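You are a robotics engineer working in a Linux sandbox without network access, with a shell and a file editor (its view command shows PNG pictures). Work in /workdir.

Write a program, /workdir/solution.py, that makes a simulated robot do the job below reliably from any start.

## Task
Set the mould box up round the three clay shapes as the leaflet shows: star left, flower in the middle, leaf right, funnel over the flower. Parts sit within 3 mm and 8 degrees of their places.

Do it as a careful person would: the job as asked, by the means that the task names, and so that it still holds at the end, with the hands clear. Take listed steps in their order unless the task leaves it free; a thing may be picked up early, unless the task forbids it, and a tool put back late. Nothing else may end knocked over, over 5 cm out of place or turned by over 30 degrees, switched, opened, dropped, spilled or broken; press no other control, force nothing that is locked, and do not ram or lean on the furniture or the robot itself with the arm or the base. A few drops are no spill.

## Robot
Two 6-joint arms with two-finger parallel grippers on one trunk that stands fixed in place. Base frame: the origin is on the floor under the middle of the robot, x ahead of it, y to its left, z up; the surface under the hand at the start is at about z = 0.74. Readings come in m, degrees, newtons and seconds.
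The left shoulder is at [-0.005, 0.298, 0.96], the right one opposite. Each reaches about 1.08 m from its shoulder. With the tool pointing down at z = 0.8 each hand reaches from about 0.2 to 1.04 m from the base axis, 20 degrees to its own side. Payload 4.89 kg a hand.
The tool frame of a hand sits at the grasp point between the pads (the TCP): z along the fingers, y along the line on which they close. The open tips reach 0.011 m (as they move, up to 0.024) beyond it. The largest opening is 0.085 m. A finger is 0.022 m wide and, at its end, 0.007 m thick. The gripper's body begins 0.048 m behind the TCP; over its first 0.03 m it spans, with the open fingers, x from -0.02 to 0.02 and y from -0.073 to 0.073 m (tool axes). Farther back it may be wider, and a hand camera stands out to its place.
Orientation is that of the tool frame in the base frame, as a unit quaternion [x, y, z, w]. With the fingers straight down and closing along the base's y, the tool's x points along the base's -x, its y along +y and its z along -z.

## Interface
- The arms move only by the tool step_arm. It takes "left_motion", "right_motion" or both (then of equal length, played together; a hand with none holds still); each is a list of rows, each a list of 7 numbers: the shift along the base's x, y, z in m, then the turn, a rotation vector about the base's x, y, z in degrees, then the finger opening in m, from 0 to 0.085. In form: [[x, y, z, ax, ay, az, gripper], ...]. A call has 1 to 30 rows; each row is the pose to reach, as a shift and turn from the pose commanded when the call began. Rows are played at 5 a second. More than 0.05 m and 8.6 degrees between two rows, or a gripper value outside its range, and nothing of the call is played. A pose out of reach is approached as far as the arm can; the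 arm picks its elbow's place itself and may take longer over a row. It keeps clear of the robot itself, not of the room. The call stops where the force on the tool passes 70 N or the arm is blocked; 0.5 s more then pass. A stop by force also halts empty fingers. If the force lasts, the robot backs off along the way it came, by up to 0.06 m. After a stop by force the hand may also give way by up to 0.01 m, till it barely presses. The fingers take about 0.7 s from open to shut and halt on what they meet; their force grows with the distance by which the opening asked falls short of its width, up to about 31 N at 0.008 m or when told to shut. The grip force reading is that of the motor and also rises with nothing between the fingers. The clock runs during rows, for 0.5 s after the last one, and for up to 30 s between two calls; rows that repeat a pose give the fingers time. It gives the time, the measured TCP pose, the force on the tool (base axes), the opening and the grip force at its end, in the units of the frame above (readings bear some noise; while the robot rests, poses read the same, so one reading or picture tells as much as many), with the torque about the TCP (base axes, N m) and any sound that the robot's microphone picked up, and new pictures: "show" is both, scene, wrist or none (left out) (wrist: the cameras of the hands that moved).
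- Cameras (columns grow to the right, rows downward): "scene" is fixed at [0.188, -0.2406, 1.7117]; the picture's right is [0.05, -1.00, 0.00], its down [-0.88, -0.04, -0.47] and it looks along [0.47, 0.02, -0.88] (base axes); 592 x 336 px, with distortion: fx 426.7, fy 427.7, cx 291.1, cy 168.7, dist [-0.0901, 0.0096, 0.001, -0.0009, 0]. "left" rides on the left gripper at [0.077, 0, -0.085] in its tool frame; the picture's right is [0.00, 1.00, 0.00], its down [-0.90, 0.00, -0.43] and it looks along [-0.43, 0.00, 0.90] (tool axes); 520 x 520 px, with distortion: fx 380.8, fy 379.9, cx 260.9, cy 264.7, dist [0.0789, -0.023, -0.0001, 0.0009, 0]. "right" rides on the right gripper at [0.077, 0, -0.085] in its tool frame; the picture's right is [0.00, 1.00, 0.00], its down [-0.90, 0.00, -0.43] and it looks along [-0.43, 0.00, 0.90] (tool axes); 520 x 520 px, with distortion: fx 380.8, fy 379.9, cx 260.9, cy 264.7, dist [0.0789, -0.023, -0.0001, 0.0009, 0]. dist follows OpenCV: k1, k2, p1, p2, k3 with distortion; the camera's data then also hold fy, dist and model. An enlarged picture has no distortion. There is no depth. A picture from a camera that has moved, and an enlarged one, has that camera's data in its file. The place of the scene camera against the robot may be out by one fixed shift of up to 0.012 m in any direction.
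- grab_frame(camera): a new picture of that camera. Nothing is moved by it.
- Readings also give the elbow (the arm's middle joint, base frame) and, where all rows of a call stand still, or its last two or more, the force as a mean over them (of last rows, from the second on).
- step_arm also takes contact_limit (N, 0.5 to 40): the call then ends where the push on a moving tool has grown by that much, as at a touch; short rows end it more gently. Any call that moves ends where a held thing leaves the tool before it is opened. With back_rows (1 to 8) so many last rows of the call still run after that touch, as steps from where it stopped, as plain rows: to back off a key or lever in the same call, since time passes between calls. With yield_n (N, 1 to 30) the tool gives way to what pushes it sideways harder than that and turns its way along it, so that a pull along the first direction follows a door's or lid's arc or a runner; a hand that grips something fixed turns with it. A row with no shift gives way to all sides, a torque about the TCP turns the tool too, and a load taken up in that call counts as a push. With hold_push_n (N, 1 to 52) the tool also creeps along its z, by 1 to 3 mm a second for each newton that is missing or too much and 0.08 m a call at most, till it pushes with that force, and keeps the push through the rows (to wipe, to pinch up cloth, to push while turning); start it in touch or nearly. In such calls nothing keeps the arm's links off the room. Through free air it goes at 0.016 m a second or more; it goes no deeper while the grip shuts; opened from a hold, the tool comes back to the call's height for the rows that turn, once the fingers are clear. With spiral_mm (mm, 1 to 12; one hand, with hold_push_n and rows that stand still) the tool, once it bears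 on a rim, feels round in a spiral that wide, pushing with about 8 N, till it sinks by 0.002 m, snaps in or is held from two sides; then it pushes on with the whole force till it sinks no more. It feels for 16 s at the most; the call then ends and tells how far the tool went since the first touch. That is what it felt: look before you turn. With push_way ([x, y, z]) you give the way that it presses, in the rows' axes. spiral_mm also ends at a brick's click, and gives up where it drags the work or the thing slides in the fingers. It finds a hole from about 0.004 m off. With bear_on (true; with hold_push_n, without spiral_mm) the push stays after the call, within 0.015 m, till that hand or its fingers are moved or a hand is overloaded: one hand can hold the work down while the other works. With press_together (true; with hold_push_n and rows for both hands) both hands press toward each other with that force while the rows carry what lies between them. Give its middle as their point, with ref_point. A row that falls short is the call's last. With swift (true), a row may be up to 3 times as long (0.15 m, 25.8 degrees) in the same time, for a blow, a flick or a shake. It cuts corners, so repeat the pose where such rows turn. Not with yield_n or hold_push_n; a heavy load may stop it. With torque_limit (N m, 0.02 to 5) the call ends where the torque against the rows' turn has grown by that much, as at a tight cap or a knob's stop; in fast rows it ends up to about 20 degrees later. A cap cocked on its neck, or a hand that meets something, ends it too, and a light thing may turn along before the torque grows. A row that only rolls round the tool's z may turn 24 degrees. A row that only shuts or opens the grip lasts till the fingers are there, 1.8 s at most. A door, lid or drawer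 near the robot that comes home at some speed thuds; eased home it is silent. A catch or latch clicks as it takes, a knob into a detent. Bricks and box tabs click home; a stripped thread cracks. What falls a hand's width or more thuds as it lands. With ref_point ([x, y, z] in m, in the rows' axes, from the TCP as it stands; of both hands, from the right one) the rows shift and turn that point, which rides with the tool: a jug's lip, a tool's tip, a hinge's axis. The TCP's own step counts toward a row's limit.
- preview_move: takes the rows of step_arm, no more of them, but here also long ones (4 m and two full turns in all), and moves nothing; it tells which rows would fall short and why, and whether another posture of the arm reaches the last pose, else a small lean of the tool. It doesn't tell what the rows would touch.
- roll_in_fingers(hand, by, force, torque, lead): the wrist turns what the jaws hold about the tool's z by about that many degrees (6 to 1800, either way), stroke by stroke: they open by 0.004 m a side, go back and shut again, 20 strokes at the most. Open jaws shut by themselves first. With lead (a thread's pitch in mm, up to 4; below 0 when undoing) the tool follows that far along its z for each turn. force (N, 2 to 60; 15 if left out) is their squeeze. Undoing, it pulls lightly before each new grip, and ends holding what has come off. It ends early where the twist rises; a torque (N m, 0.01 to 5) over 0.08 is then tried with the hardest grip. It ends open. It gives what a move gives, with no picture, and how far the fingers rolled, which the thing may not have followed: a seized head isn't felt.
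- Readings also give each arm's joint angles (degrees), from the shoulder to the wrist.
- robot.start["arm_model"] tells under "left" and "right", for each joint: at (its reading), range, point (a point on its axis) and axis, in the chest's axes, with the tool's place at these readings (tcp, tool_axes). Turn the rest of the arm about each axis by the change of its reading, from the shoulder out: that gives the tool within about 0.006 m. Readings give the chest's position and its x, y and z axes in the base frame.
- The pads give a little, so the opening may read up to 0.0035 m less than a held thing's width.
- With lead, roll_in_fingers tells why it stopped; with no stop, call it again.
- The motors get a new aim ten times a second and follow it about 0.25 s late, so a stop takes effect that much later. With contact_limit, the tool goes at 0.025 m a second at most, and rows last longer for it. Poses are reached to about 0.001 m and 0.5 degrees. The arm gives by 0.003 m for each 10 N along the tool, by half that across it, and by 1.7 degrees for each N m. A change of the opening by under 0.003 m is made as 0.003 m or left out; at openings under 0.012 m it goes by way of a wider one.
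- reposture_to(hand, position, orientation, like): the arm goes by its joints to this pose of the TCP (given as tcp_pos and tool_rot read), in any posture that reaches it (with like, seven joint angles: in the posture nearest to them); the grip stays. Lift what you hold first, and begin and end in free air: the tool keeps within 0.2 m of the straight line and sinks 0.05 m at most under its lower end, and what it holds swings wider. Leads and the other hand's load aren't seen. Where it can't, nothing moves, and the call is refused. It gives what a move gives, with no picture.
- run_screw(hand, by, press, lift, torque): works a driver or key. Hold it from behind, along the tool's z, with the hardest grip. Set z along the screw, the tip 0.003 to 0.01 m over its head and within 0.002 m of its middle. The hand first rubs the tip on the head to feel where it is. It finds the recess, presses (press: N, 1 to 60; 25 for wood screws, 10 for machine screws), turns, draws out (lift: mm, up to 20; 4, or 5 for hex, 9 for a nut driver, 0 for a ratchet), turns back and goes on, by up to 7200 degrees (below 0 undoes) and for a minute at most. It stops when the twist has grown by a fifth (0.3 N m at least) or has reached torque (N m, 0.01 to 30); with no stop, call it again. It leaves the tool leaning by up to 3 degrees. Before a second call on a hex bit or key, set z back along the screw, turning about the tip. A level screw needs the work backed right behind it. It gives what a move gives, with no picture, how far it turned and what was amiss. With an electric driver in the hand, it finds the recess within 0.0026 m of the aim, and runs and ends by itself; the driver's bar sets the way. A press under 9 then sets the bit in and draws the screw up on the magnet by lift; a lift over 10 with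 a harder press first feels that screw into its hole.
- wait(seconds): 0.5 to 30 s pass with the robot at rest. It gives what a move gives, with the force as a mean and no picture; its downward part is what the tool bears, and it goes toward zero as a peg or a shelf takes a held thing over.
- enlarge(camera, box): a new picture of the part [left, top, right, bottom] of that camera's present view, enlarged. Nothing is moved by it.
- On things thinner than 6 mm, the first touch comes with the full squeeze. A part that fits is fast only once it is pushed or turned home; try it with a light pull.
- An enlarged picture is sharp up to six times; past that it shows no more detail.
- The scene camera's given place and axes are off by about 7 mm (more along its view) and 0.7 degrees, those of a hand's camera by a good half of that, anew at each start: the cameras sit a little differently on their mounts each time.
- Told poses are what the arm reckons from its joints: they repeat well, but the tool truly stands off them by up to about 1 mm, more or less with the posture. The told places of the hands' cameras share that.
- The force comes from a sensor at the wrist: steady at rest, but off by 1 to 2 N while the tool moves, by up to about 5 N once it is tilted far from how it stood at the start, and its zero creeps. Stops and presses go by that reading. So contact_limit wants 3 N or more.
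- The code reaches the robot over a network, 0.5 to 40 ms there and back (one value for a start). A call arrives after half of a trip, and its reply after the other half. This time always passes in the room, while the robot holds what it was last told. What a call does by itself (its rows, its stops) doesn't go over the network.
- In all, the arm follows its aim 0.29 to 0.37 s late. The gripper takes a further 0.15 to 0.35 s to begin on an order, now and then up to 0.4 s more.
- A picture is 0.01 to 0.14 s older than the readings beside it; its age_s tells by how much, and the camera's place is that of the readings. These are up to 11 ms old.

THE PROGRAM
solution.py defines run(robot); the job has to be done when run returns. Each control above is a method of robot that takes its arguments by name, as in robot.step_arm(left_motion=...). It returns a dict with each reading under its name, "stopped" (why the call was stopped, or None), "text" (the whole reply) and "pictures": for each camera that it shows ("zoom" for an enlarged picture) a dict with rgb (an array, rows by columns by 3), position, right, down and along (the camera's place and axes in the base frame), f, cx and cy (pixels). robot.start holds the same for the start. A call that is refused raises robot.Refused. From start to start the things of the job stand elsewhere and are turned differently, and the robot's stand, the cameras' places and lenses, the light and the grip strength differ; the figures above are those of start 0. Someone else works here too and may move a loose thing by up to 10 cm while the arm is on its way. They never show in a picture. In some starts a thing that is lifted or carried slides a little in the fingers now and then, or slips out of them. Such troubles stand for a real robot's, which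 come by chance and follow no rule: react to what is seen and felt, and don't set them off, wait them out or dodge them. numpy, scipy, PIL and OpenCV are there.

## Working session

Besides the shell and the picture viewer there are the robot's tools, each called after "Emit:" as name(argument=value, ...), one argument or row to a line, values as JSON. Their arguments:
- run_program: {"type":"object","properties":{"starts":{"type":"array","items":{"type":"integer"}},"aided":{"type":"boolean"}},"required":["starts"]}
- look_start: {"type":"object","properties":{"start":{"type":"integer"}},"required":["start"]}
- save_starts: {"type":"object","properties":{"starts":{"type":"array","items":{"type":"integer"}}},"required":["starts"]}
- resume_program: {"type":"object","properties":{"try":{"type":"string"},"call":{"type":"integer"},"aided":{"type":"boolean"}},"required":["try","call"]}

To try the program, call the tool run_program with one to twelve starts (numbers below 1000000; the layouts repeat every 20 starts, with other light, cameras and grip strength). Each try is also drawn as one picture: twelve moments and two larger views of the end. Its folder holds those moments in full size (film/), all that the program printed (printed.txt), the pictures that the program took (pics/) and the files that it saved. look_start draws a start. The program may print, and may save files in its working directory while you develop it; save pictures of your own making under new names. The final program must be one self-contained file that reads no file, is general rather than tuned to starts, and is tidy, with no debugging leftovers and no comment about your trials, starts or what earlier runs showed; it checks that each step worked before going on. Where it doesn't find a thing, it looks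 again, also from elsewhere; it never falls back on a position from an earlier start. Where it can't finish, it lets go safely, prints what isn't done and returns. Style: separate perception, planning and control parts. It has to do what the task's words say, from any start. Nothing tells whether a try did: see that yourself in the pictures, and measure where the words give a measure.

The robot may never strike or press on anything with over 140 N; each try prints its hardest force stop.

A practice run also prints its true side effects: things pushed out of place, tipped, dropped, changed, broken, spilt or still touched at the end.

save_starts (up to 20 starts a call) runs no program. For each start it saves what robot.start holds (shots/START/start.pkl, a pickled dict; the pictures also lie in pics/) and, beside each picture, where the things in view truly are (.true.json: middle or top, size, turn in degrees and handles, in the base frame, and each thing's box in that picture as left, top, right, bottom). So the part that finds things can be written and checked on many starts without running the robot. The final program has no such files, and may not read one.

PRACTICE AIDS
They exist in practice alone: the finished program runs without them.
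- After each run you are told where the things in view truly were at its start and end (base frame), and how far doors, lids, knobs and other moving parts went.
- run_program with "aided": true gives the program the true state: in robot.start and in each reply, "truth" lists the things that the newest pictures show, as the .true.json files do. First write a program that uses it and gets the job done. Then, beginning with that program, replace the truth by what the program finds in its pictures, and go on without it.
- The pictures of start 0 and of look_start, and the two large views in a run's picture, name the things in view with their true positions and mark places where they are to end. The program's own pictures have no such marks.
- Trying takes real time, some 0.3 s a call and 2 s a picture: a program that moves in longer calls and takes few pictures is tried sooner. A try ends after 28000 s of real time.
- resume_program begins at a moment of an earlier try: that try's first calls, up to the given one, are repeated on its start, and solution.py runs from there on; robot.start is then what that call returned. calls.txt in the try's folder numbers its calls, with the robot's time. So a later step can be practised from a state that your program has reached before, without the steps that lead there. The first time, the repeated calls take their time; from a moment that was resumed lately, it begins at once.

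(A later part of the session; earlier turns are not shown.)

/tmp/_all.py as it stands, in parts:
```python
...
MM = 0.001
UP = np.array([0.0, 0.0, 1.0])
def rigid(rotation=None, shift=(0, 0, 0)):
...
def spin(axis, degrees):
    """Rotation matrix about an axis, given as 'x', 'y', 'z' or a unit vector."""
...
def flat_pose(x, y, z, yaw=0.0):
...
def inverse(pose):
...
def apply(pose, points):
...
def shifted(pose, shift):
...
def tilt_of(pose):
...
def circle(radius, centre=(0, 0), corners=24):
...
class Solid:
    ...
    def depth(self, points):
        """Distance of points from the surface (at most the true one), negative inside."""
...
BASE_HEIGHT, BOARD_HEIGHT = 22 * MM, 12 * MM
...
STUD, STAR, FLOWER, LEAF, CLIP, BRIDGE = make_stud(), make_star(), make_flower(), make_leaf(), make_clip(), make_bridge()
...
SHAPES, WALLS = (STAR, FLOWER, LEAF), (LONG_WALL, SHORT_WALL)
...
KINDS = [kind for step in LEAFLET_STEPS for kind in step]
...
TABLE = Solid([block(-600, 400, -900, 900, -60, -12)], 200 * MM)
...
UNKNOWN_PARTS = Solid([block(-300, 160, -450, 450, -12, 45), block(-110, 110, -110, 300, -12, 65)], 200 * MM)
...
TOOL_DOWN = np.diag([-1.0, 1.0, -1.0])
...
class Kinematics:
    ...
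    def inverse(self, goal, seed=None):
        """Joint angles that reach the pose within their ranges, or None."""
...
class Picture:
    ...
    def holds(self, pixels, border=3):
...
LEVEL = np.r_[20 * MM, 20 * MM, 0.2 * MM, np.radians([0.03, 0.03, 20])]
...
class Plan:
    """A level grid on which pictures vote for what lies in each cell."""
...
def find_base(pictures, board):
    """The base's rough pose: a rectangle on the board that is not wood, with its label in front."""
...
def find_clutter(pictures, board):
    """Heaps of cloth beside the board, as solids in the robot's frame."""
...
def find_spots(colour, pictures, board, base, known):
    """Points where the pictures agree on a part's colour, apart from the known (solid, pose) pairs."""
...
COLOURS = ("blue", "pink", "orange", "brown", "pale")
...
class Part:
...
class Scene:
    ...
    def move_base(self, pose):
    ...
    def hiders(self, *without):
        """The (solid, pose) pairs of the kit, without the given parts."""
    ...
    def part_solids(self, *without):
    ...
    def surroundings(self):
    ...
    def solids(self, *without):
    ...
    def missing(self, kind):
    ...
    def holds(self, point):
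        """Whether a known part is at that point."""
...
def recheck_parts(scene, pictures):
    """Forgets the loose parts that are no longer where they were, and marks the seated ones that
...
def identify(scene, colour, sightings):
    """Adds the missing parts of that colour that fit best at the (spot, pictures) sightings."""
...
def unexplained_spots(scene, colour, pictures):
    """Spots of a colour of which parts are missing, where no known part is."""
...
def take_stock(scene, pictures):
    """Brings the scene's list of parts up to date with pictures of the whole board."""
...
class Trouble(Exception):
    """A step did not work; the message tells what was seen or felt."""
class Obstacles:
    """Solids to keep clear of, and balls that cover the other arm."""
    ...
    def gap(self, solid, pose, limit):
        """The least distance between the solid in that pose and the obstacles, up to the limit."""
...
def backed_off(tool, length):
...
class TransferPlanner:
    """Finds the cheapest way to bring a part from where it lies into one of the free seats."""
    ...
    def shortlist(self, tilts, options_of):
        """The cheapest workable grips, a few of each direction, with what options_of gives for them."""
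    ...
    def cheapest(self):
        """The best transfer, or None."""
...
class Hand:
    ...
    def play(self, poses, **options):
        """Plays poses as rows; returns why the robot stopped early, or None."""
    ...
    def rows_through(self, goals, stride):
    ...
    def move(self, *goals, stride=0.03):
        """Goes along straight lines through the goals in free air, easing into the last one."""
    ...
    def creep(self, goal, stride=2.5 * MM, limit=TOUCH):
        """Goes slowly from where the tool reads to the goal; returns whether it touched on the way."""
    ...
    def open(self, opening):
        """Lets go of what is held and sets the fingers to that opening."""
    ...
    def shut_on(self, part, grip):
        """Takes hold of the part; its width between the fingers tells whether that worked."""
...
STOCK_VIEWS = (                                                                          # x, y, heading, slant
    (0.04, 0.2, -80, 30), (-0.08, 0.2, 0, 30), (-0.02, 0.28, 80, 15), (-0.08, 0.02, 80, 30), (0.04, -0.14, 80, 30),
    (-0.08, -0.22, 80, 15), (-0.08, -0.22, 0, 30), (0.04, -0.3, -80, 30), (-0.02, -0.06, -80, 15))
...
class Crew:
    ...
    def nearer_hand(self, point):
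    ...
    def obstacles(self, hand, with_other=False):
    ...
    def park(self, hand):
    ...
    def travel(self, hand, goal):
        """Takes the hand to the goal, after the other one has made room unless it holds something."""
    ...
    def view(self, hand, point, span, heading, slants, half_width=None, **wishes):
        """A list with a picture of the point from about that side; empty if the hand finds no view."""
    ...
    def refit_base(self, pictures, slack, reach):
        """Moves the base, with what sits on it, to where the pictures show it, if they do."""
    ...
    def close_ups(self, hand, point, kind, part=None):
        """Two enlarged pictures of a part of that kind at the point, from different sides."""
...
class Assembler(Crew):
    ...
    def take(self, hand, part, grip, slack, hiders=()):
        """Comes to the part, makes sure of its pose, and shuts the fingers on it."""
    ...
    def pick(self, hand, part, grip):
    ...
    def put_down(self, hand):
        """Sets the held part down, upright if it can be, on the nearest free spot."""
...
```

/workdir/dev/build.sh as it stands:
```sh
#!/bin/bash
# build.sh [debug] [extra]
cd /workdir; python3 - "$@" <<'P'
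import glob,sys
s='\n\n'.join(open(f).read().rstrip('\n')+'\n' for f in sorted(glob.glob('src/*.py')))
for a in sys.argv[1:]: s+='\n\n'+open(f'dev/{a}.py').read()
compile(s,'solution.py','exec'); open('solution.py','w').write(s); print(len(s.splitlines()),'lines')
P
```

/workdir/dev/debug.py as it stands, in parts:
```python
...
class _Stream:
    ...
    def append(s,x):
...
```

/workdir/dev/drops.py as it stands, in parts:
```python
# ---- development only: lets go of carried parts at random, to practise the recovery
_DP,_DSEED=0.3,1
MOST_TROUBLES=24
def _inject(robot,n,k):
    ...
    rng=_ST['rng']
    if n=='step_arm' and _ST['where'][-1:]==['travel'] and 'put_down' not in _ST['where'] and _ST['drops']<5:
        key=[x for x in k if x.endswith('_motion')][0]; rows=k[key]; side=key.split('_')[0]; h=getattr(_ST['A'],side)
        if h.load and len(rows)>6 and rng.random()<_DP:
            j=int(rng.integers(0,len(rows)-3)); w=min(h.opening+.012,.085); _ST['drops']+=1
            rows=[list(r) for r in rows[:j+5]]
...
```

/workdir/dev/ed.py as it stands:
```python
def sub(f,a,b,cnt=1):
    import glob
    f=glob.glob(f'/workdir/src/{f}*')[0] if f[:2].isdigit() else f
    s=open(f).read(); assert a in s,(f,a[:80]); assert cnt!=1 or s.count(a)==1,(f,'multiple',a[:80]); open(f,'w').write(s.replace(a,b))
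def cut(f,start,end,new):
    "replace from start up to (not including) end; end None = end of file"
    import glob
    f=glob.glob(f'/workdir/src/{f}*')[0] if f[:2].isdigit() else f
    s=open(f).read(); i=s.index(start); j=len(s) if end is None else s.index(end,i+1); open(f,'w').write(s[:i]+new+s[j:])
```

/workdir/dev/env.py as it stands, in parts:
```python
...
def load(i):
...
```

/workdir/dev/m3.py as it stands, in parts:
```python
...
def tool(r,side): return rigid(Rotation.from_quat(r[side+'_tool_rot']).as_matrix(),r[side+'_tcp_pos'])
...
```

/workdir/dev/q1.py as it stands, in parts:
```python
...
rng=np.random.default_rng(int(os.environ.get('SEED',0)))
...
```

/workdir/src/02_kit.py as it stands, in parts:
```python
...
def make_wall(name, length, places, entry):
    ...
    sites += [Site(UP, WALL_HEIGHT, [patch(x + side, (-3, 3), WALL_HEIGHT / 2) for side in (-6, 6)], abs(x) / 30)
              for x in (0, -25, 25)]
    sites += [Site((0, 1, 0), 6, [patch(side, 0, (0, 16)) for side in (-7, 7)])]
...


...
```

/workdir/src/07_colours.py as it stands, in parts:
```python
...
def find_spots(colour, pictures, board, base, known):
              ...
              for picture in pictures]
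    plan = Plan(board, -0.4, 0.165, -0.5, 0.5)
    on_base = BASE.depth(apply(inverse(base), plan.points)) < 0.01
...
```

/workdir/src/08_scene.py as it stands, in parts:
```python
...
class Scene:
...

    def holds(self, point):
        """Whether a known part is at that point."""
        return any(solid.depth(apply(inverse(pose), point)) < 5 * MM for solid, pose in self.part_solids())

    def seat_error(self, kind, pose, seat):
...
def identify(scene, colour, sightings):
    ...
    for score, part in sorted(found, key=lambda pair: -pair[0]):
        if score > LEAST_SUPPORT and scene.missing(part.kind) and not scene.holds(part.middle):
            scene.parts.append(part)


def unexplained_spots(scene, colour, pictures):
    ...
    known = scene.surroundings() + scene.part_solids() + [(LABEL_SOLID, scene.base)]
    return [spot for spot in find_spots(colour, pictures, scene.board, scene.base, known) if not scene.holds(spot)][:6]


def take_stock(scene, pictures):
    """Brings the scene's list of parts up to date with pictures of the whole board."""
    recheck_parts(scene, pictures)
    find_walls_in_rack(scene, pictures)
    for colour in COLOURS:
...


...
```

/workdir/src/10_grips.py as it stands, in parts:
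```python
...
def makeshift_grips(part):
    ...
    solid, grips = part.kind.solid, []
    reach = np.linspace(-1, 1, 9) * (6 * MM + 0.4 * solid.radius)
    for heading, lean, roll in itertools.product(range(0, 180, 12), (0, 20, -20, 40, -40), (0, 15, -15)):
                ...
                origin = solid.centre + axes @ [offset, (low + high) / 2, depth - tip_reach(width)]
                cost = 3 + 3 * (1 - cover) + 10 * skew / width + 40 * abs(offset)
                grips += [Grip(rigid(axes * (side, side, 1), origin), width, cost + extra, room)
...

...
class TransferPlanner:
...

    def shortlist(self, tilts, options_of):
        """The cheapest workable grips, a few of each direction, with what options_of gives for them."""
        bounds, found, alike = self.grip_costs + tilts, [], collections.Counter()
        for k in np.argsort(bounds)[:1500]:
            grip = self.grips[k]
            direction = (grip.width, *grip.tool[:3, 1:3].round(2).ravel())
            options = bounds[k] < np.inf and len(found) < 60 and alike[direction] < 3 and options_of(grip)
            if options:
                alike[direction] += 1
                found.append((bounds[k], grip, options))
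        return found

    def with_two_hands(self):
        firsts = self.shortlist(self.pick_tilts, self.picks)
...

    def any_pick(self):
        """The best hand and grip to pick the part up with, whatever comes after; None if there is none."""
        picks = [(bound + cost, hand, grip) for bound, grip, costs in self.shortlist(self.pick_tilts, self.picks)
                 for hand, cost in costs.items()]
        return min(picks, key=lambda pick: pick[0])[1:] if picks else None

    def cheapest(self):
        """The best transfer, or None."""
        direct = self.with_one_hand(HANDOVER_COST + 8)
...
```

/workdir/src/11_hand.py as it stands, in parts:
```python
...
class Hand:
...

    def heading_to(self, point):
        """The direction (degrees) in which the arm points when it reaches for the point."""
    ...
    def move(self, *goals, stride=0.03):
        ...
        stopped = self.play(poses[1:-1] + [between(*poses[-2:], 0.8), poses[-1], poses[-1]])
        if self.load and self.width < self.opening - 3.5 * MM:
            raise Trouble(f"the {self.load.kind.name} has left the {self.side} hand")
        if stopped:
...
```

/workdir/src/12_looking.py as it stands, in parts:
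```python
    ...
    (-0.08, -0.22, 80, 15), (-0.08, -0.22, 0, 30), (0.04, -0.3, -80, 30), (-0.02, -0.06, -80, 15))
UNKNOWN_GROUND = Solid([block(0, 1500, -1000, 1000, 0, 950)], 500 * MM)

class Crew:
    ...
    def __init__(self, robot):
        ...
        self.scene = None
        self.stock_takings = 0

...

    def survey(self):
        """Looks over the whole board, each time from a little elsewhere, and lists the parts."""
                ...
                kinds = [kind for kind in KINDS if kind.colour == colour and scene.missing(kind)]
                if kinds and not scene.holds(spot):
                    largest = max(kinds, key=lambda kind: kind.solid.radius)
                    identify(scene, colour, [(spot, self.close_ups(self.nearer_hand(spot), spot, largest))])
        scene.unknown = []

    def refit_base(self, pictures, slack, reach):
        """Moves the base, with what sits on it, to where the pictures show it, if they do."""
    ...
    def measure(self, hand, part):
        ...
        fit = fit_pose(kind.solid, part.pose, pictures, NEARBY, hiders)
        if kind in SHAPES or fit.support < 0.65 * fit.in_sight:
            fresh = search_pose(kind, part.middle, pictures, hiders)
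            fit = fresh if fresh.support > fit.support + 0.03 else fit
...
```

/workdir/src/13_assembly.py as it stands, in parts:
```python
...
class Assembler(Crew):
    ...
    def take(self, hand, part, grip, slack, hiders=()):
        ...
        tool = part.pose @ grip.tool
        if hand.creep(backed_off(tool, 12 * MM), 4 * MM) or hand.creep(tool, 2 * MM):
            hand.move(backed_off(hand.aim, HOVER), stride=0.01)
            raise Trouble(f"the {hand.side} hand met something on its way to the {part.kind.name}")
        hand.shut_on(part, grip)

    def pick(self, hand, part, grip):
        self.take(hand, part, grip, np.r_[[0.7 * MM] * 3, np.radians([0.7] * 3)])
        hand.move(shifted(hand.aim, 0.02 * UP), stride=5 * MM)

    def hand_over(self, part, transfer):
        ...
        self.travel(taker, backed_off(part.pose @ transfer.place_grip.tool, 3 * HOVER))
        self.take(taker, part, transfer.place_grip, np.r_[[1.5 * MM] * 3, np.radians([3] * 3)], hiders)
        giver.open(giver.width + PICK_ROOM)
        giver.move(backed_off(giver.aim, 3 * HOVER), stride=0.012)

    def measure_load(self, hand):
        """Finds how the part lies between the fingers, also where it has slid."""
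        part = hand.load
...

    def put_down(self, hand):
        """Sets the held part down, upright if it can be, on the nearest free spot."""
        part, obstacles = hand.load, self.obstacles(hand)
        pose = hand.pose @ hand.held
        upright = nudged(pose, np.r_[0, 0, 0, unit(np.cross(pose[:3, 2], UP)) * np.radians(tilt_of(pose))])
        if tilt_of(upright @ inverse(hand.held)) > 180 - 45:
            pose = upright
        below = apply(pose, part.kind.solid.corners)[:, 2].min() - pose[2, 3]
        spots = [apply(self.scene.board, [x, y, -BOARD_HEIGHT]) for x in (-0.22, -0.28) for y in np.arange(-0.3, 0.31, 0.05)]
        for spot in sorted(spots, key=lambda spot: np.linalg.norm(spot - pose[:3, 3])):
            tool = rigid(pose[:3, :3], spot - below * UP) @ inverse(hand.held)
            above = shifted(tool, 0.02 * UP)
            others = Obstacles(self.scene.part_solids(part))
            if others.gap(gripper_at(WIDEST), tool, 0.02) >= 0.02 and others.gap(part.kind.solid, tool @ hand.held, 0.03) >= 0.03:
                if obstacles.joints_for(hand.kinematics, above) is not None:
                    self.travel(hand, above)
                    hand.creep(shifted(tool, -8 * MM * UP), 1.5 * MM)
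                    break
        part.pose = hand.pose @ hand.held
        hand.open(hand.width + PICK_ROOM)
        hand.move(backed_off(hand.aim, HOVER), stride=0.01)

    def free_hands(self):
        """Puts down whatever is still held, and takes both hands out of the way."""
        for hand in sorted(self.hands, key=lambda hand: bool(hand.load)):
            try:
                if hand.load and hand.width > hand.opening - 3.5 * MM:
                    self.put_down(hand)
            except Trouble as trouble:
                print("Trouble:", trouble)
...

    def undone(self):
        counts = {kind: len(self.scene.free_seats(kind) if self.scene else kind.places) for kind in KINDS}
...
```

```bash
cd /workdir; for f in 015_start34 014_start30 015_start22; do echo == $f; L=runs/$f/log.txt; n=$(grep -n "PLAN bridge" $L | $([ $f = 015_start34 ] && echo head -1 || echo tail -1) | cut -d: -f1); sed -n "$((n+7)),$((n+42))p" $L | grep  "base pics\|wall pics\|creep\|done" | sed 's/ cpu[0-9]*//' | cut -c1-130 | head -16; done
```

```text
== 015_start34
[1862s]    fit 544 base pics [269] sup 0.71/1.00 n1022 d [-0.6  0.1 -0. ] [ 0. -0.  0.]
[1862s]    fit 545 base pics [269] sup 0.72/1.00 n1022 d [-0.6  0.   0. ] [ 0.  -0.   0.1]
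[1862s]    fit 546 long wall pics [269] sup 0.30/0.30 n46 d [-0.1 -0.  -0. ] [ 0.   0.2 -0.1]
[1862s]    fit 547 long wall pics [269] sup 0.58/0.69 n85 d [-0.1  0.   0. ] [-0.   0.1 -0.1]
[1866s]   creep  err [-0.76  0.55 -0.08] 0.41 F [ 0.9  0.4 -0.4] call 800
[1866s]    fit 555 base pics [271] sup 0.74/1.00 n981 d [ 0.1 -0.2  0. ] [ 0. -0.  0.]
[1866s]    fit 556 base pics [271] sup 0.74/1.00 n981 d [ 0.1 -0.2  0. ] [ 0. -0.  0.]
[1866s]    fit 557 long wall pics [271] sup 0.22/0.23 n33 d [-0.1  0.  -0. ] [-0.   0.6  0. ]
[1866s]    fit 558 long wall pics [271] sup 0.84/0.86 n90 d [-0.  0.  0.] [-0.   0.2 -0.1]
[1868s]   creep  err [ 0.26 -1.05 -0.17] 0.54 F [ 0.8  0.1 -0.5] call 803
[1871s]   creep  err [0.16 0.15 0.43] 0.14 F [ 0.6  0.4 -0.4] call 804
[1875s] done insert call 806
[1875s]    fit 559 base pics [272] sup 0.73/1.00 n1193 d [-0.1  0.2  0.2] [ 0.  -0.  -0.1]
[1875s]    fit 560 base pics [272] sup 0.73/1.00 n1193 d [-0.1  0.2  0.2] [ 0.  -0.  -0.1]
[1884s]    fit 565 base pics [276] sup 0.71/1.00 n1367 d [-0.  -0.4  0. ] [ 0. -0.  0.]
[1884s]    fit 566 base pics [276] sup 0.71/1.00 n1367 d [-0.  -0.4  0. ] [ 0. -0.  0.]
== 014_start30
[845s]    fit 333 base pics [150] sup 0.82/1.00 n991 d [ 0.2  0.1 -0.1] [-0.  -0.   0.1]
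[845s]    fit 334 base pics [150] sup 0.82/1.00 n991 d [ 0.2  0.1 -0.1] [-0.  -0.   0.1]
[845s]    fit 335 long wall pics [150] sup 0.30/0.31 n48 d [-0.2 -0.  -0. ] [ 0.   0.2 -0.1]
[845s]    fit 336 long wall pics [150] sup 0.73/0.73 n54 d [-0.  0.  0.] [-0.  -0.1 -0.1]
[848s]   creep  err [-0.52 -0.32 -0.16] 0.15 F [-0.1 -1.  -0.1] call 431
[848s]    fit 344 base pics [152] sup 0.80/1.00 n949 d [-0.1  0.2  0.1] [-0.  -0.  -0.1]
[848s]    fit 345 base pics [152] sup 0.80/1.00 n949 d [-0.1  0.2  0.1] [-0.  -0.  -0.1]
[848s]    fit 346 long wall pics [152] sup 0.23/0.24 n34 d [-0.2 -0.  -0. ] [ 0.  -0.2 -0. ]
[848s]    fit 347 long wall pics [152] sup 0.78/0.78 n58 d [-0.  0.  0.] [-0.  -0.  -0.1]
[850s]   creep  err [ 0.31 -0.05  0.65] 0.32 F [ 0.  -0.6  0.1] call 434
[853s]   creep  err [0.51 0.05 0.15] 0.23 F [ 0.1 -0.4 -0.2] call 435
[857s] done insert call 437
[857s]    fit 348 base pics [153] sup 0.79/1.00 n1138 d [-0.1 -0.2  0.1] [-0. -0. -0.]
[857s]    fit 349 base pics [153] sup 0.79/1.00 n1138 d [-0.1 -0.2  0.1] [-0. -0. -0.]
[857s] done mount call 439
[874s]    fit 353 base pics [155, 156, 157, 158] sup 0.70/1.00 n7337 d [ 0.  -0.2 -0.1] [ 0.  -0.  -0.1]
== 015_start22
[1782s]    fit 533 base pics [251] sup 0.80/1.00 n999 d [ 0.  -0.3  0.2] [-0.  0. -0.]
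[1782s]    fit 534 base pics [251] sup 0.80/1.00 n999 d [ 0.  -0.3  0.2] [-0.  0. -0.]
[1782s]    fit 535 long wall pics [251] sup 0.31/0.31 n48 d [-0.1 -0.  -0. ] [ 0.   0.2 -0.1]
[1782s]    fit 536 long wall pics [251] sup 0.70/0.70 n52 d [ 0.  0. -0.] [-0.  0. -0.]
[1786s]   creep  err [-0.33  0.14 -0.68] 0.26 F [-0.3 -0.3  0.4] call 771
[1786s]    fit 544 base pics [253] sup 0.78/1.00 n970 d [ 0.1 -0.1  0. ] [-0.  0. -0.]
[1786s]    fit 545 base pics [253] sup 0.78/1.00 n970 d [ 0.1 -0.1  0. ] [-0.  0. -0.]
[1786s]    fit 546 long wall pics [253] sup 0.22/0.23 n33 d [-0.1  0.  -0. ] [-0.   0.5  0.1]
[1786s]    fit 547 long wall pics [253] sup 0.77/0.80 n59 d [0. 0. 0.] [-0.   0.   0.1]
[1788s]   creep  err [-0.36  0.49  0.89] 0.51 F [-0.3 -0.3  0. ] call 774
[1791s]   creep  err [ 0.24 -0.31  0.39] 0.35 F [-0.7 -0.4  0.9] call 775
[1795s] done insert call 777
[1795s]    fit 548 base pics [254] sup 0.70/1.00 n1191 d [-0.2 -0.   0. ] [-0.  -0.   0.1]
[1795s]    fit 549 base pics [254] sup 0.70/1.00 n1191 d [-0.2 -0.   0. ] [-0.  -0.   0.1]
[1795s] done mount call 779
[1813s]    fit 553 base pics [256, 257, 258, 259] sup 0.64/1.00 n7338 d [0.1 0.3 0.1] [-0.  -0.   0.1]
```

```bash
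cd /workdir/dev; python3 - <<'P'
from rec import *
for run,i,ks in (('015',34,range(267,274)),('014',30,range(148,155))):
    R=rec(run,i)
    for k in ks:
        p=R['P'][k]; T={t['name']:t for t in p.o['truth']}
        b=[t for n,t in T.items() if 'bridge' in n]; m=[t for n,t in T.items() if 'mould base' in n]
        print(k,p.o['where'][-22:],(p.tool[:3,3]*1e3).round(1),'x',p.tool[:3,0].round(2),'true bridge',b and (np.array(b[0]['centre'])*1e3).round(1),'base',m and (np.array(m[0]['centre'])*1e3).round(1),'est',(p.o['scene']['base'][:3,3]*1e3).round(1))
    print(b)
P
```

```text
267 advance/mount/take [ 749.3 -317.7  843.1] x [ 0.11 -0.99  0.  ] true bridge [ 750. -317.  773.] base [678.  20. 763.] est [678.1  19.9 773.9]
268 nt/insert/measure_load [677.7  20.  905.4] x [-0.5   0.87  0.01] true bridge [678.  20. 875.] base [678.  20. 763.] est [678.1  19.9 773.9]
269 nt/insert/measure_seat [677.7  20.  905.4] x [-0.5   0.87  0.01] true bridge [678.  20. 875.] base [678.  20. 763.] est [678.1  19.9 773.9]
270 nt/insert/measure_load [676.6  21.1 872.7] x [-0.5   0.87 -0.01] true bridge [677.  21. 842.] base [678.  20. 763.] est [677.5  19.9 773.9]
271 nt/insert/measure_seat [676.6  21.1 872.7] x [-0.5   0.87 -0.01] true bridge [677.  21. 842.] base [678.  20. 763.] est [677.5  19.9 773.9]
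272 advance/mount/confirm [677.3  21.5 898.1] x [-0.5   0.87 -0.01] true bridge [678.  23. 827.] base [678.  20. 763.] est [677.7  19.7 773.9]
273 advance/mount/confirm [677.3  21.5 898.1] x [-0.5   0.87 -0.01] true bridge [678.  23. 827.] base [678.  20. 763.] est [677.6  19.9 774.1]
[{'name': 'white funnel bridge', 'centre': [0.678, 0.023, 0.827], 'size': [0.046, 0.102, 0.042], 'yaw': -90.0, 'tilt': 0, 'foot_top_z': [0.806, 0.848]}]
148 advance/mount/take [ 781.6 -333.1  843.8] x [-0.14  0.99  0.  ] true bridge [ 781. -333.  773.] base [678. -30. 763.] est [678.  -29.9 774. ]
149 nt/insert/measure_load [677.8 -30.1 905.9] x [-0.5  -0.86 -0.  ] true bridge [678. -31. 875.] base [678. -30. 763.] est [678.  -29.9 774. ]
150 nt/insert/measure_seat [677.8 -30.1 905.9] x [-0.5  -0.86 -0.  ] true bridge [678. -31. 875.] base [678. -30. 763.] est [678.  -29.9 774. ]
151 nt/insert/measure_load [677.9 -30.2 872.6] x [-0.5  -0.87 -0.  ] true bridge [678. -31. 842.] base [678. -30. 763.] est [678.2 -29.8 773.9]
152 nt/insert/measure_seat [677.9 -30.2 872.6] x [-0.5  -0.87 -0.  ] true bridge [677. -31. 842.] base [678. -30. 763.] est [678.2 -29.8 773.9]
153 advance/mount/confirm [678.3 -29.7 897.3] x [-0.5  -0.87 -0.  ] true bridge [678. -32. 827.] base [678. -30. 763.] est [678.2 -29.6 774. ]
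154 advance/mount/confirm [678.3 -29.7 897.3] x [-0.5  -0.87 -0.  ] true bridge [678. -32. 827.] base [678. -30. 763.] est [678.1 -29.8 774. ]
[{'name': 'white funnel bridge', 'centre': [0.678, -0.032, 0.827], 'size': [0.046, 0.102, 0.042], 'yaw': 90.0, 'tilt': 0, 'foot_top_z': [0.806, 0.848]}]
```

```bash
cd /workdir/dev; python3 - <<'P'
from rec import *
import re
for f in sorted(glob.glob('/workdir/runs/01[345]_start*/rec.pkl')):
    run,i=re.findall(r'(\d+)_start(\d+)',f)[0]
    try: R=rec(run,i)
    except Exception as e: continue
    P=R['P']
    for k,p in enumerate(P):
        if p.o['load']=='bridge' and 'measure_seat' in p.o['where'] and P[k+1].o['where'].endswith('confirm'):
            q=P[k+2]; fs=[x for x in R['fits'] if x[0]=='bridge' and x[1]==[k+2]]
            d=apply(inverse(q.o['scene']['base']),fs[-1][3][:3,3]); d2=apply(inverse(q.o['scene']['base']),fs[-2][3][:3,3])
            print(run,i,p.o['side'],'tool x',p.tool[:2,0].round(2),'fit',(d*1e3).round(1),(d2*1e3).round(1),'held',(inverse(p.o['held'])[:3,3]*1e3).round(1))
P
```

```text
Traceback (most recent call last):
  File "<stdin>", line 11, in <module>
IndexError: list index out of range
```

```bash
cd /workdir/dev; cat > q2.py <<'P'
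from rec import *
import re
for f in sorted(glob.glob(f'/workdir/runs/{sys.argv[1]}_start*/rec.pkl')):
    run,i=re.findall(r'(\d+)_start(\d+)',f)[0]
    try: R=rec(run,i)
    except Exception as e: continue
    P=R['P']
    for k,p in enumerate(P):
        if p.o['load']=='bridge' and 'measure_seat' in p.o['where'] and P[k+1].o['where'].endswith('confirm'):
            q=P[k+2]; fs=[x for x in R['fits'] if x[0]=='bridge' and (k+2 in x[1] or k+1 in x[1])]
            if not fs: continue
            d=apply(inverse(q.o['scene']['base']),fs[-1][3][:3,3])
            print(run,i,p.o['side'],'tool x',p.tool[:2,0].round(2),'fit',(d*1e3).round(1),'held',(p.o['held'][:3,3]*1e3).round(1))
P
python3 q2.py '01[345]'
```

```text
013 1 right tool x [ 0.87 -0.49] fit [ 0.4  0.1 31.8] held [ 0.9 -0.  52.1]
013 14 right tool x [ 0.87 -0.5 ] fit [-0.  -0.6 32.3] held [ 0.1  0.1 51.6]
013 16 right tool x [1.   0.01] fit [ 0.5  0.6 32.2] held [ 0.6 -0.2 52.1]
013 17 right tool x [0.87 0.5 ] fit [ 0.5  0.5 32.5] held [ 0.4  0.1 51.9]
013 18 right tool x [-0.01  1.  ] fit [ 0.3  1.  31.8] held [ 0.1 -0.1 52.4]
013 3 right tool x [-0.5  -0.86] fit [-0.6  0.4 31.7] held [-0.2  0.2 52.2]
013 5 right tool x [-0.87  0.5 ] fit [ 0.4  1.7 31.6] held [ 0.2  0.1 51.9]
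013 7 right tool x [ 0.01 -1.  ] fit [-0.2 -0.1 31.9] held [ 0.   0.2 51.9]
013 9 right tool x [-0.5   0.86] fit [ 0.2  0.4 32. ] held [ 0.1  0.1 52.2]
014 19 right tool x [-0.51  0.86] fit [-0.4 -0.  31.8] held [-0.1 -0.1 52.3]
014 20 right tool x [0.51 0.86] fit [ 0.4  1.4 32.1] held [-0.2 -0.1 51.1]
014 24 right tool x [0.51 0.86] fit [-0.1 -0.9 32. ] held [ 0.   0.2 51.3]
014 26 right tool x [-0.87  0.5 ] fit [-0.  -0.3 31.9] held [ 0.  -0.1 52.4]
014 28 right tool x [ 0.87 -0.5 ] fit [ 0.4 -0.1 32.3] held [ 0.3  0.  52.1]
014 30 right tool x [-0.5  -0.87] fit [-0.  -1.4 31.9] held [ 0.2 -0.1 51.9]
014 31 right tool x [-0. -1.] fit [-0.5 -0.6 31.4] held [ 0.  -0.1 51.5]
014 32 right tool x [-1.    0.01] fit [ 0.1 -0.7 31.7] held [-0.5  0.1 51.6]
014 33 right tool x [1.   0.01] fit [ 0.3  0.8 32.3] held [-0.1  0.  52.2]
015 21 right tool x [ 0.87 -0.5 ] fit [ 0.3 -0.4 32. ] held [-0.1  0.  52. ]
015 22 right tool x [-0.5   0.87] fit [-0.2  1.7 32. ] held [-0.3 -0.1 51.6]
015 29 right tool x [-0.87  0.5 ] fit [-0.2 -0.7 31.3] held [-0.7 -0.2 51.8]
015 34 right tool x [-0.5   0.87] fit [-0.1  2.4 31.6] held [-0.2  0.1 51.9]
015 34 left tool x [-0.89  0.46] fit [-0.4  0.3 32.1] held [-0.6 -0.1 51.5]
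015 35 right tool x [-0.87  0.49] fit [ 0.5 -0.2 31.5] held [ 0.1 -0.1 52.7]
```

```bash
cd /workdir/dev; python3 - <<'P'
from ed import *
cut('10','''    def shortlist(self''','''    def with_two_hands''','''    def shortlist(self, tilts, options_of):
        """The cheapest workable grips, a few of each width and direction, with what options_of gives for them."""
        bounds, found, alike = self.grip_costs + tilts, [], collections.Counter()
        for k in np.argsort(bounds)[:min(3000, np.isfinite(bounds).sum())]:
            grip = self.grips[k]
            direction = (grip.width, *grip.tool[:3, 1:3].round(2).ravel())
            options = len(found) < 70 and alike[grip.width] < 35 and alike[direction] < 3 and options_of(grip)
            if options:
                alike.update([grip.width, direction])
                found.append((bounds[k], grip, options))
        return found

''')
sub('10','''    reach = np.linspace(-1, 1, 9) * (6 * MM + 0.4 * solid.radius)''','''    reach = np.linspace(-1, 1, 11) * (2 * MM + 0.85 * solid.radius)''')
sub('10','''10 * skew / width + 40 * abs(offset)''','''10 * skew / width + 30 * abs(offset)''')
sub('02','''              for x in (0, -25, 25)]''','''              for x in (0, -25, 25, 15 - half, half - 15)]''')
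sub('08','''    def holds(self, point):
        """Whether a known part is at that point."""
        return any(solid.depth(apply(inverse(pose), point)) < 5 * MM for solid, pose in self.part_solids())
''','''    def holds(self, point, colour):
        """Whether a known part is at that point, or one of that colour right beside it."""
        return any(part.kind.solid.depth(apply(inverse(part.pose), point)) < 5 * MM * (part.kind.colour == colour)
                   for part in self.parts)
''')
sub('08','not scene.holds(part.middle)','not scene.holds(part.middle, colour)')
sub('08','''    return [spot for spot in find_spots(colour, pictures, scene.board, scene.base, known) if not scene.holds(spot)][:6]''','''    spots = find_spots(colour, pictures, scene.board, scene.base, known)
    return [spot for spot in spots if not scene.holds(spot, colour)][:6]''')
sub('12','not scene.holds(spot)','not scene.holds(spot, colour)')
sub('12','''        if kind in SHAPES or fit.support < 0.65 * fit.in_sight:
''','''        if kind in SHAPES or kind is STUD or fit.support < 0.75 * fit.in_sight:
''')
P
cat > q3.py <<'P'
from q1 import *
R=rec('014',20); H=hands_of(R)
for name in sys.argv[1:]:
    kind=KN[name]; sc=staged(R,kind); obs=Obstacles(sc.hiders()+[(TABLE,sc.board)]); S=[]
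    for v in stable(kind):
        key=(round(v[2],1),) if kind in(STUD,STAR,FLOWER) else tuple(np.abs(v[:2]).round(1)+0)+(round(v[2],1),) if kind is not CLIP else tuple(v.round(1)+0)
        if key not in [k for k,_ in S]: S.append((key,v))
    for key,v in S:
      out=[]
      for t in range(3):
        pose=drop(kind,v,apply(sc.board,[-.25,rng.uniform(-.1,.1),0])[:2],obs,sc.base[2,3]+.08)
        if pose is None: continue
        part=Part(kind,pose); sc.parts.append(part); t0=time.time(); r=TransferPlanner(sc,part,H).cheapest(); sc.parts.remove(part)
        out.append(f"{desc(r,part)} {time.time()-t0:.0f}s")
      if out: print(name,np.array(key),' | '.join(out),flush=True)
P
(python3 q3.py stud clip star > /tmp/qc.txt 2>&1 &) ; timeout 550 python3 q3.py leaf flower bridge "long wall" "short wall" > /tmp/qd.txt 2>&1; cat /tmp/qc.txt /tmp/qd.txt | sed 's/cost //g; s/ gc[0-9./]*//g; s/tilt /t/g'
```

```text
stud [-0.] 9.4 r>l w5/13 t8/0 7s | 9.3 l>r w5/13 t8/0 4s | 9.3 r>l w5/13 t8/0 5s
stud [1.] 7.4 l>r w5/13 t0/0 7s | 7.4 l>r w5/13 t0/0 9s | 7.4 l>r w5/13 t0/0 7s
clip [-1.  0.  0.] 6.6 r w18/18 t60/30 0s | None 5s | 6.4 r w18/18 t60/30 0s
clip [0. 1. 0.] 5.8 l>r w18/18 t0/15 3s | 5.8 l>r w18/18 t0/15 3s | 5.8 r>l w18/18 t0/15 2s
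clip [ 0.  0. -1.] 0.4 l w18/18 t0/0 0s | 0.4 r w18/18 t0/0 0s | 0.4 r w18/18 t0/0 0s
clip [0. 0. 1.] 8.5 r>l w33/18 t0/15 4s | 8.5 r>l w33/18 t0/15 4s | 8.5 l>r w33/18 t0/15 4s
clip [0.7 0.7 0. ] None 5s | None 4s | 9.4 r>l w18/18 t45/15 3s
clip [ 0. -1.  0.] 6.8 l w18/18 t60/30 0s | 6.5 r w18/18 t60/30 0s | 7.0 l w18/18 t60/30 5s
clip [1. 0. 0.] 5.8 l>r w18/18 t0/15 3s | 5.8 r>l w18/18 t0/15 3s | 5.8 l>r w18/18 t0/15 3s
clip [-0.9  0.   0.5] None 5s | None 5s | None 6s
star [-0.8] 5.0 l w35/35 t25/15 1s | 5.0 l w35/35 t25/15 1s | 5.0 l w35/35 t25/15 1s
star [-0.] 6.7 r>l w13/30 t0/0 4s | 6.8 r>l w13/30 t0/0 3s | 6.7 r>l w13/30 t0/0 3s
star [-0.6] 6.4 r w35/35 t35/15 1s | 6.3 r w35/35 t35/15 1s | 6.3 l w35/35 t35/15 1s
star [1.] 7.5 r>l w6/30 t17/0 4s | 7.5 r>l w6/30 t17/0 3s | 7.6 r>l w6/30 t17/0 3s
star [0.3] 7.9 r>l w13/30 t19/0 3s | 7.8 r>l w13/30 t19/0 3s | 7.9 r>l w13/30 t19/0 3s
star [-0.7] 6.4 l w35/35 t42/0 1s | 6.6 r w35/35 t42/0 1s | 6.4 l w35/35 t42/0 0s
star [-1.] 1.4 r w30/30 t0/0 0s | 1.4 r w30/30 t0/0 0s | 1.4 l w30/30 t0/0 0s
star [-0.3] 7.6 r>l w13/30 t17/0 4s | 7.5 r>l w13/30 t17/0 3s | 7.5 r>l w13/30 t17/0 3s
leaf [ 0.   0.7 -0.7] 5.3 r w42/42 t29/15 1s | 5.3 r w42/42 t29/15 1s | 5.3 r w42/42 t29/15 1s
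leaf [0.1 1.  0. ] 9.4 l>r w13/42 t4/0 4s | 9.4 l>r w13/42 t4/0 4s | 9.4 l>r w13/42 t4/0 3s
leaf [0.  0.2 1. ] 10.2 l>r w6/42 t10/0 4s | 10.2 l>r w6/42 t10/0 5s | 10.2 l>r w6/42 t10/0 3s
leaf [ 0.1  0.7 -0.7] 5.6 l w42/42 t17/30 0s | 5.7 r w42/42 t17/30 1s | 5.7 r w42/42 t17/30 1s
leaf [0.2 1.  0. ] 9.5 l>r w13/42 t9/0 3s | 9.6 l>r w13/42 t9/0 3s | 9.6 r>l w13/42 t9/0 3s
leaf [ 0.5  0.  -0.8] None 3s | None 2s | None 2s
leaf [ 0.3  1.  -0. ] 9.6 l>r w13/42 t0/0 3s | 9.6 l>r w13/42 t0/0 3s | 9.6 l>r w13/42 t0/0 3s
leaf [ 0.  0. -1.] 3.3 r w42/42 t0/0 1s | 3.4 r w42/42 t0/0 1s | 3.2 r w42/42 t0/0 1s
leaf [ 0.2  0.7 -0.7] 6.2 r w42/42 t33/15 1s | 6.3 l w42/42 t20/30 1s | 6.2 r w42/42 t33/15 1s
leaf [0. 0. 1.] 9.8 l>r w6/42 t0/0 4s | 9.8 l>r w6/42 t0/0 4s | 9.8 l>r w6/42 t0/0 4s
flower [-0.7] 5.5 r w30/30 t32/15 1s | 5.5 l w30/30 t32/15 0s | 5.5 r w30/30 t32/15 0s
flower [-0.] 10.2 l>r w13/33 t30/0 7s | 10.2 l>r w13/33 t30/0 6s | 10.2 l>r w13/33 t30/0 6s
flower [1.] 6.9 r>l w6/30 t16/0 6s | 6.8 r>l w6/30 t16/0 5s | 6.9 r>l w6/30 t16/0 5s
flower [-0.8] 2.8 l w30/30 t37/0 1s | 2.8 r w30/30 t37/0 1s | 2.8 r w30/30 t37/0 1s
flower [-1.] 0.9 r w30/30 t0/0 0s | 0.7 r w30/30 t0/0 0s | 0.7 l w30/30 t0/0 0s
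bridge [ 0.   0.9 -0.3] 3.9 r w46/46 t41/30 0s | 3.9 l w46/46 t41/30 0s | 3.9 l w46/46 t41/30 0s
bridge [0. 0. 1.] 6.6 l>r w24/46 t0/0 5s | 6.6 l>r w24/46 t0/0 5s | 6.6 r>l w24/46 t0/0 4s
bridge [ 0.   0.5 -0.9] 1.2 r w46/46 t16/15 0s | 1.2 r w46/46 t16/15 0s | 1.2 r w46/46 t16/15 0s
bridge [ 0.  0. -1.] 0.2 r w46/46 t0/0 0s | 0.2 r w46/46 t0/0 0s | 0.1 l w46/46 t0/0 0s
bridge [0.6 0.4 0.7] 7.0 r>l w46/46 t32/0 7s | 7.0 r>l w46/46 t32/0 6s | 7.0 r>l w46/46 t32/0 4s
long wall [0. 1. 0.] 9.2 l>r w52/6 t0/15 2s | 9.2 r>l w52/6 t0/15 1s | 9.2 r>l w52/6 t0/15 2s
long wall [0.  0.1 1. ] 5.4 l>r w6/6 t7/0 4s | 5.4 r>l w6/6 t7/0 2s | 5.4 r>l w6/6 t7/0 2s
long wall [ 0.   0.1 -1. ] 0.4 r w6/6 t4/0 0s | 0.4 r w6/6 t4/0 0s | 0.2 r w6/6 t4/0 0s
long wall [ 0.  0. -1.] 0.3 r w6/6 t1/0 0s | 0.1 l w6/6 t1/0 0s | 0.1 l w6/6 t1/0 0s
long wall [1. 0. 0.] 6.4 r w6/6 t45/45 0s | 6.3 l w6/6 t45/45 0s | 6.3 r w6/6 t45/45 0s
long wall [0. 0. 1.] 5.2 l>r w6/6 t0/0 3s | 5.2 l>r w6/6 t0/0 3s | 5.2 r>l w6/6 t0/0 2s
short wall [ 0.  1. -0.] 10.1 r>l w52/6 t0/30 3s | 10.1 l>r w52/6 t0/30 4s | 10.0 l>r w52/6 t0/30 3s
short wall [1. 0. 0.] 5.8 l>r w6/6 t0/0 4s | 6.4 r w6/6 t60/30 0s | 6.4 r w6/6 t60/30 0s
short wall [ 0.  0. -1.] 0.1 r w6/6 t0/0 0s | 0.1 r w6/6 t0/0 0s | 0.2 r w6/6 t0/0 0s
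short wall [0. 0. 1.] 5.2 l>r w6/6 t0/0 4s | 5.2 l>r w6/6 t0/0 6s | 5.2 l>r w6/6 t0/0 5s
short wall [ 0.   0.1 -1. ] 0.2 r w6/6 t5/0 0s | 0.4 r w6/6 t5/0 0s | 0.3 r w6/6 t5/0 0s
```

```bash
cd /workdir/dev; python3 - <<'P'
from rec import *
ims=[]
for run,i in(('015',23),('015',35)):
    R=rec(run,i); st=R['start']; d=st['pictures']['scene']; im=d['rgb'][:,:,::-1].copy(); sc=scene_of(R['P'][30])
    A=np.stack([d['right'],d['down'],d['along']],1)
    for x in(-.15,-.22,-.28,-.34,-.4):
        for y in np.arange(-.6,.61,.1):
            l=(apply(sc.board,[x,y,-.012])-d['position'])@A; u,_=cv2.projectPoints(l[None],np.zeros(3),np.zeros(3),np.array([[d['f'],0,d['cx']],[0,d['f'],d['cy']],[0,0,1.]]),np.array(d['dist'],float)); cv2.circle(im,tuple(u[0,0].round().astype(int).tolist()),2,(0,0,255),-1)
    ims.append(im)
cv2.imwrite('a.png',np.hstack(ims))
P
```

```text
(no output)
```

View /workdir/dev/a.png

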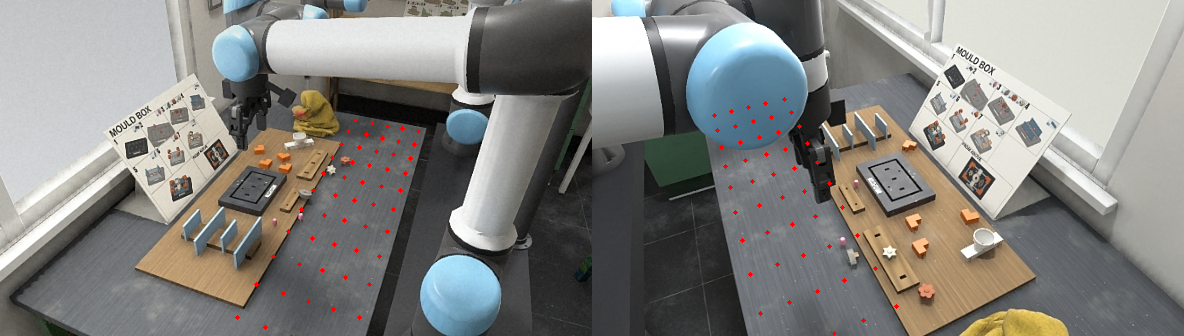

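```bash
cd /workdir/dev; python3 - <<'P'
from ed import *
open('/workdir/src/10_grips.py','a').write('''

def plan_put_down(scene, hand, obstacles):
    """The tool pose that sets the held part, as nearly upright as can be, on a free spot of the table; or None."""
    solid = hand.load.kind.solid
    others = Obstacles(scene.part_solids(hand.load) + scene.surroundings())
    spots = [apply(scene.board, [x, y, -BOARD_HEIGHT]) for x in (-0.23, -0.29) for y in np.arange(-0.25, 0.26, 0.05)]
    spots.sort(key=lambda spot: np.linalg.norm(spot - hand.pose[:3, 3]))
    attitudes = [rigid(spin("y", lean) @ spin("x", roll) @ TOOL_DOWN)
                 for lean in range(-60, 61, 10) for roll in (0, 10, -10, 20, -20)]
    attitudes.sort(key=lambda tool: tilt_of(tool @ hand.held) - 0.3 * tilt_of(tool))
    for attitude, spot, heading in itertools.product(attitudes, spots[:12], (0, 180, 90, -90)):
        tool = flat_pose(0, 0, 0, heading) @ attitude
        corners = apply(tool @ hand.held, solid.corners)
        tool = shifted(tool, spot - np.r_[corners.mean(0)[:2], corners[:, 2].min()])
        stages = approach(tool, hand.opening + PICK_ROOM) + [(hand.opening, tool)]
        if (gap_cost(obstacles, stages) < np.inf and others.gap(solid, tool @ hand.held, 0.04) >= 0.04
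                and reach_cost(hand, obstacles, tool) < np.inf):
            return tool
    return None
''')
cut('13','''    def put_down(self''','''    def undone''','''    def put_down(self, hand):
        """Sets the held part down by touch where there is room round it."""
        part, tool = hand.load, plan_put_down(self.scene, hand, self.obstacles(hand))
        if tool is None:
            raise Trouble(f"there is no spot to put the {part.kind.name} down on")
        self.travel(hand, shifted(tool, 0.03 * UP))
        hand.creep(shifted(tool, -8 * MM * UP), 1.5 * MM)
        part.pose = hand.pose @ hand.held
        hand.open(hand.width + PICK_ROOM)
        hand.move(backed_off(hand.aim, HOVER), stride=0.01)

    def free_hands(self):
        """Puts down whatever is still held, forgets what has fallen, and takes both hands out of the way."""
        for hand in sorted(self.hands, key=lambda hand: bool(hand.load)):
            try:
                if hand.load and not hand.has_lost_load():
                    self.put_down(hand)
            except Trouble as trouble:
                print("Trouble:", trouble)
            if hand.load:
                self.scene.parts.remove(hand.load)
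                hand.open(hand.opening + PICK_ROOM)
            try:
                self.park(hand)
            except Trouble as trouble:
                print("Trouble:", trouble)
                hand.play(hand.rows_through([shifted(hand.aim, 0.1 * UP)], 0.02))

''')
sub('11','''        if self.load and self.width < self.opening - 3.5 * MM:
''','''        if self.has_lost_load():
''',-1)
sub('11','''    def heading_to(self''','''    def has_lost_load(self):
        return self.load is not None and self.width < self.opening - 3.5 * MM

    def heading_to(self''')
sub('13','''        if hand.creep(backed_off(tool, 12 * MM), 4 * MM) or hand.creep(tool, 2 * MM):
            hand.move(backed_off(hand.aim, HOVER), stride=0.01)
            raise Trouble(f"the {hand.side} hand met something on its way to the {part.kind.name}")
        hand.shut_on(part, grip)
''','''        try:
            if hand.creep(backed_off(tool, 12 * MM), 4 * MM) or hand.creep(tool, 2 * MM):
                raise Trouble(f"the {hand.side} hand met something on its way to the {part.kind.name}")
            hand.shut_on(part, grip)
        except Trouble:
            hand.move(backed_off(hand.aim, HOVER), stride=0.01)
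            raise
''')
sub('13','''        self.take(taker, part, transfer.place_grip, np.r_[[1.5 * MM] * 3, np.radians([3] * 3)], hiders)
''','''        try:
            self.take(taker, part, transfer.place_grip, np.r_[[1.5 * MM] * 3, np.radians([3] * 3)], hiders)
        except Trouble:
            taker.move(backed_off(taker.aim, 2 * HOVER), stride=0.012)
            raise
''')
sub('12','''UNKNOWN_GROUND =''','''WIDER_VIEWS = (
    (0, 0, 0, 2), (0, 0.22, 0, 2), (0, -0.22, 0, 2), (-0.05, 0.42, 80, 15), (-0.05, -0.42, -80, 15),
    (-0.27, 0.33, 80, 10), (-0.27, 0.11, 80, 10), (-0.27, -0.11, -80, 10), (-0.27, -0.33, -80, 10))
UNKNOWN_GROUND =''')
cut('12','''    def survey(self):''','''    def refit_base''','''    def sweep(self, views):
        """Pictures of the board from those views, at each survey from a little elsewhere."""
        turn, span = ((0, 0.38), (25, 0.44), (-25, 0.34))[self.surveys % 3]
        pictures = []
        for x, y, heading, slant in views:
            hand = self.left if y > -0.04 else self.right
            pictures += self.view(hand, apply(self.scene.board, [x, y, 0]), span, heading + turn, (slant, slant + 10))
        return pictures

    def survey(self):
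        """Looks over the whole board and lists the parts; looks closer and farther out for those it misses."""
        scene = self.scene
        scene.unknown = [(UNKNOWN_PARTS, scene.board)]
        pictures = self.sweep(STOCK_VIEWS)
        if not self.refit_base(pictures, LEVEL, 8 * MM):
            base = find_base(pictures, scene.board)
            scene.move_base(scene.base if base is None else base)
            if not self.refit_base(pictures, LEVEL, 10 * MM):
                raise Trouble("the base is not in view")
        scene.clutter = find_clutter(pictures, scene.board)
        recheck_parts(scene, pictures)
        self.find_missing(pictures)
        if any(scene.missing(kind) for kind in KINDS):
            self.find_missing(self.sweep(WIDER_VIEWS))
        scene.unknown = []
        self.surveys += 1

    def find_missing(self, pictures):
        """Adds the parts that the pictures show, with a close look at what they leave unexplained."""
        scene = self.scene
        take_stock(scene, pictures)
        for colour in COLOURS:
            for spot in unexplained_spots(scene, colour, pictures):
                kinds = [kind for kind in KINDS if kind.colour == colour and scene.missing(kind)]
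                if kinds and not scene.holds(spot, colour):
                    largest = max(kinds, key=lambda kind: kind.solid.radius)
                    identify(scene, colour, [(spot, self.close_ups(self.nearer_hand(spot), spot, largest))])

''')
sub('12','self.stock_takings = 0','self.surveys = 0')
sub('08','''    """Brings the scene's list of parts up to date with pictures of the whole board."""
    recheck_parts(scene, pictures)
''','''    """Adds the missing parts that pictures of the whole board show."""
''')
sub('07','Plan(board, -0.4, 0.165, -0.5, 0.5)','Plan(board, -0.43, 0.165, -0.6, 0.6)')
sub('12','''        pictures = self.sweep(STOCK_VIEWS)
''','''        self.surveys += 1
        pictures = self.sweep(STOCK_VIEWS)
''')
sub('12','''        scene.unknown = []
        self.surveys += 1
''','''        scene.unknown = []
''')
sub('12','((0, 0.38), (25, 0.44), (-25, 0.34))[self.surveys % 3]','((-25, 0.34), (0, 0.38), (25, 0.44))[self.surveys % 3]')
P
cat > q4.py <<'P'
from q1 import *
R=rec('014',20); H=hands_of(R)
for name in sys.argv[1:]:
    kind=KN[name]; sc=staged(R,kind); obs=Obstacles(sc.hiders()+[(TABLE,sc.board)]); out=[]
    for pose in cases(sc,kind,8):
        part=Part(kind,pose); sc.parts.append(part); t0=time.time(); pk=TransferPlanner(sc,part,H,more_grips=makeshift_grips(part)).any_pick(); t1=time.time()
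        if pk:
            h,g=pk; h.load=part; h.held=inverse(g.tool); h.opening=g.width; t=plan_put_down(sc,h,Obstacles(sc.solids(part)))
            out.append(f"{tilt_of(pose):.0f}>{'None' if t is None else round(tilt_of(t@h.held))} {t1-t0:.0f}+{time.time()-t1:.1f}s")
        sc.parts.remove(part)
    print(name,' | '.join(out),flush=True)
P
(python3 q4.py stud clip star > /tmp/qc.txt 2>&1 &) ; timeout 550 python3 q4.py leaf bridge "long wall" > /tmp/qd.txt 2>&1; sleep 30; cat /tmp/qc.txt /tmp/qd.txt
```

```text
stud 90>40 5+0.6s | 90>40 4+0.7s | 90>20 11+0.2s | 90>50 5+0.2s | 90>50 5+0.3s | 90>40 5+0.5s
clip 90>40 2+0.1s | 90>70 10+0.0s | 0>5 7+0.0s | 88>70 4+0.0s | 90>70 3+0.0s | 90>55 5+0.1s | 90>30 3+0.0s | 90>30 4+0.0s
leaf 170>118 4+0.1s | 44>39 10+0.0s | 170>108 5+0.2s | 170>115 8+0.0s | 170>118 4+0.1s | 170>118 4+0.1s | 44>5 4+0.0s | 46>5 3+0.0s
bridge 71>15 4+0.0s | 180>118 4+0.0s | 180>118 7+0.1s | 71>15 4+0.0s | 180>118 4+0.1s | 0>5 6+0.0s | 180>118 6+0.1s | 180>118 8+0.0s
long wall 177>118 1+0.0s | 4>0 3+0.0s | 90>70 2+0.0s | 1>0 1+0.0s | 90>70 2+0.0s | 0>0 1+0.0s
```

```bash
cd /workdir/dev; python3 - <<'P'
from ed import *
sub('10','for lean in range(-60, 61, 10)','for lean in range(-60, 61, 5)')
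cut('10','''    def any_pick(self):''','''    def cheapest''','''    def any_pick(self):
        """The best hand and grip to pick the part up with and to right it about the closing line; or None."""
        unrighting = 4 * np.abs([grip.tool[2, 1] for grip in self.grips])
        picks = [(bound + cost, hand, grip) for bound, grip, costs in self.shortlist(self.pick_tilts + unrighting, self.picks)
                 for hand, cost in costs.items()]
        return min(picks, key=lambda pick: pick[0])[1:] if picks else None

''')
P
python3 q4.py clip; sed -i 's/_DP,_DSEED=0.3,1/_DP,_DSEED=0.22,2/; s/^MOST_TROUBLES=24/MOST_TROUBLES=14/' drops.py; ./build.sh debug drops
```

```text
clip 0>0 5+0.0s | 180>127 2+0.4s | 180>129 3+0.7s | 180>118 4+0.1s | 90>40 2+0.2s | 90>20 9+0.2s | 0>0 6+0.0s | 88>55 3+0.2s
2286 lines
```

```bash
cd /workdir/dev; python3 - <<'P'
from ed import *
f='/workdir/dev/drops.py'
sub(f,"_DP,_DSEED=0.22,2","_DP,_DSEED={'stud':.15,'long wall':.3,'short wall':.35,'clip':.25,'bridge':.5},2; _DN=collections.Counter()")
sub(f,"_ST['drops']<5","_ST['drops']<7")
sub(f,"rng.random()<_DP:","rng.random()<_DP.get(h.load.kind.name,.12)/(1+2*_DN[h.load.kind.name]):")
sub(f,"_ST['drops']+=1","_ST['drops']+=1; _DN[h.load.kind.name]+=1")
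P
./build.sh debug drops; rm -rf ../runs/00[2-9]_* ../runs/01[01]_*/pics ../runs/01[2-5]_*/pics; df -h /workdir | tail -1
```

```text
2286 lines
/dev/vda        252G  4.7G   77G   6% /
```

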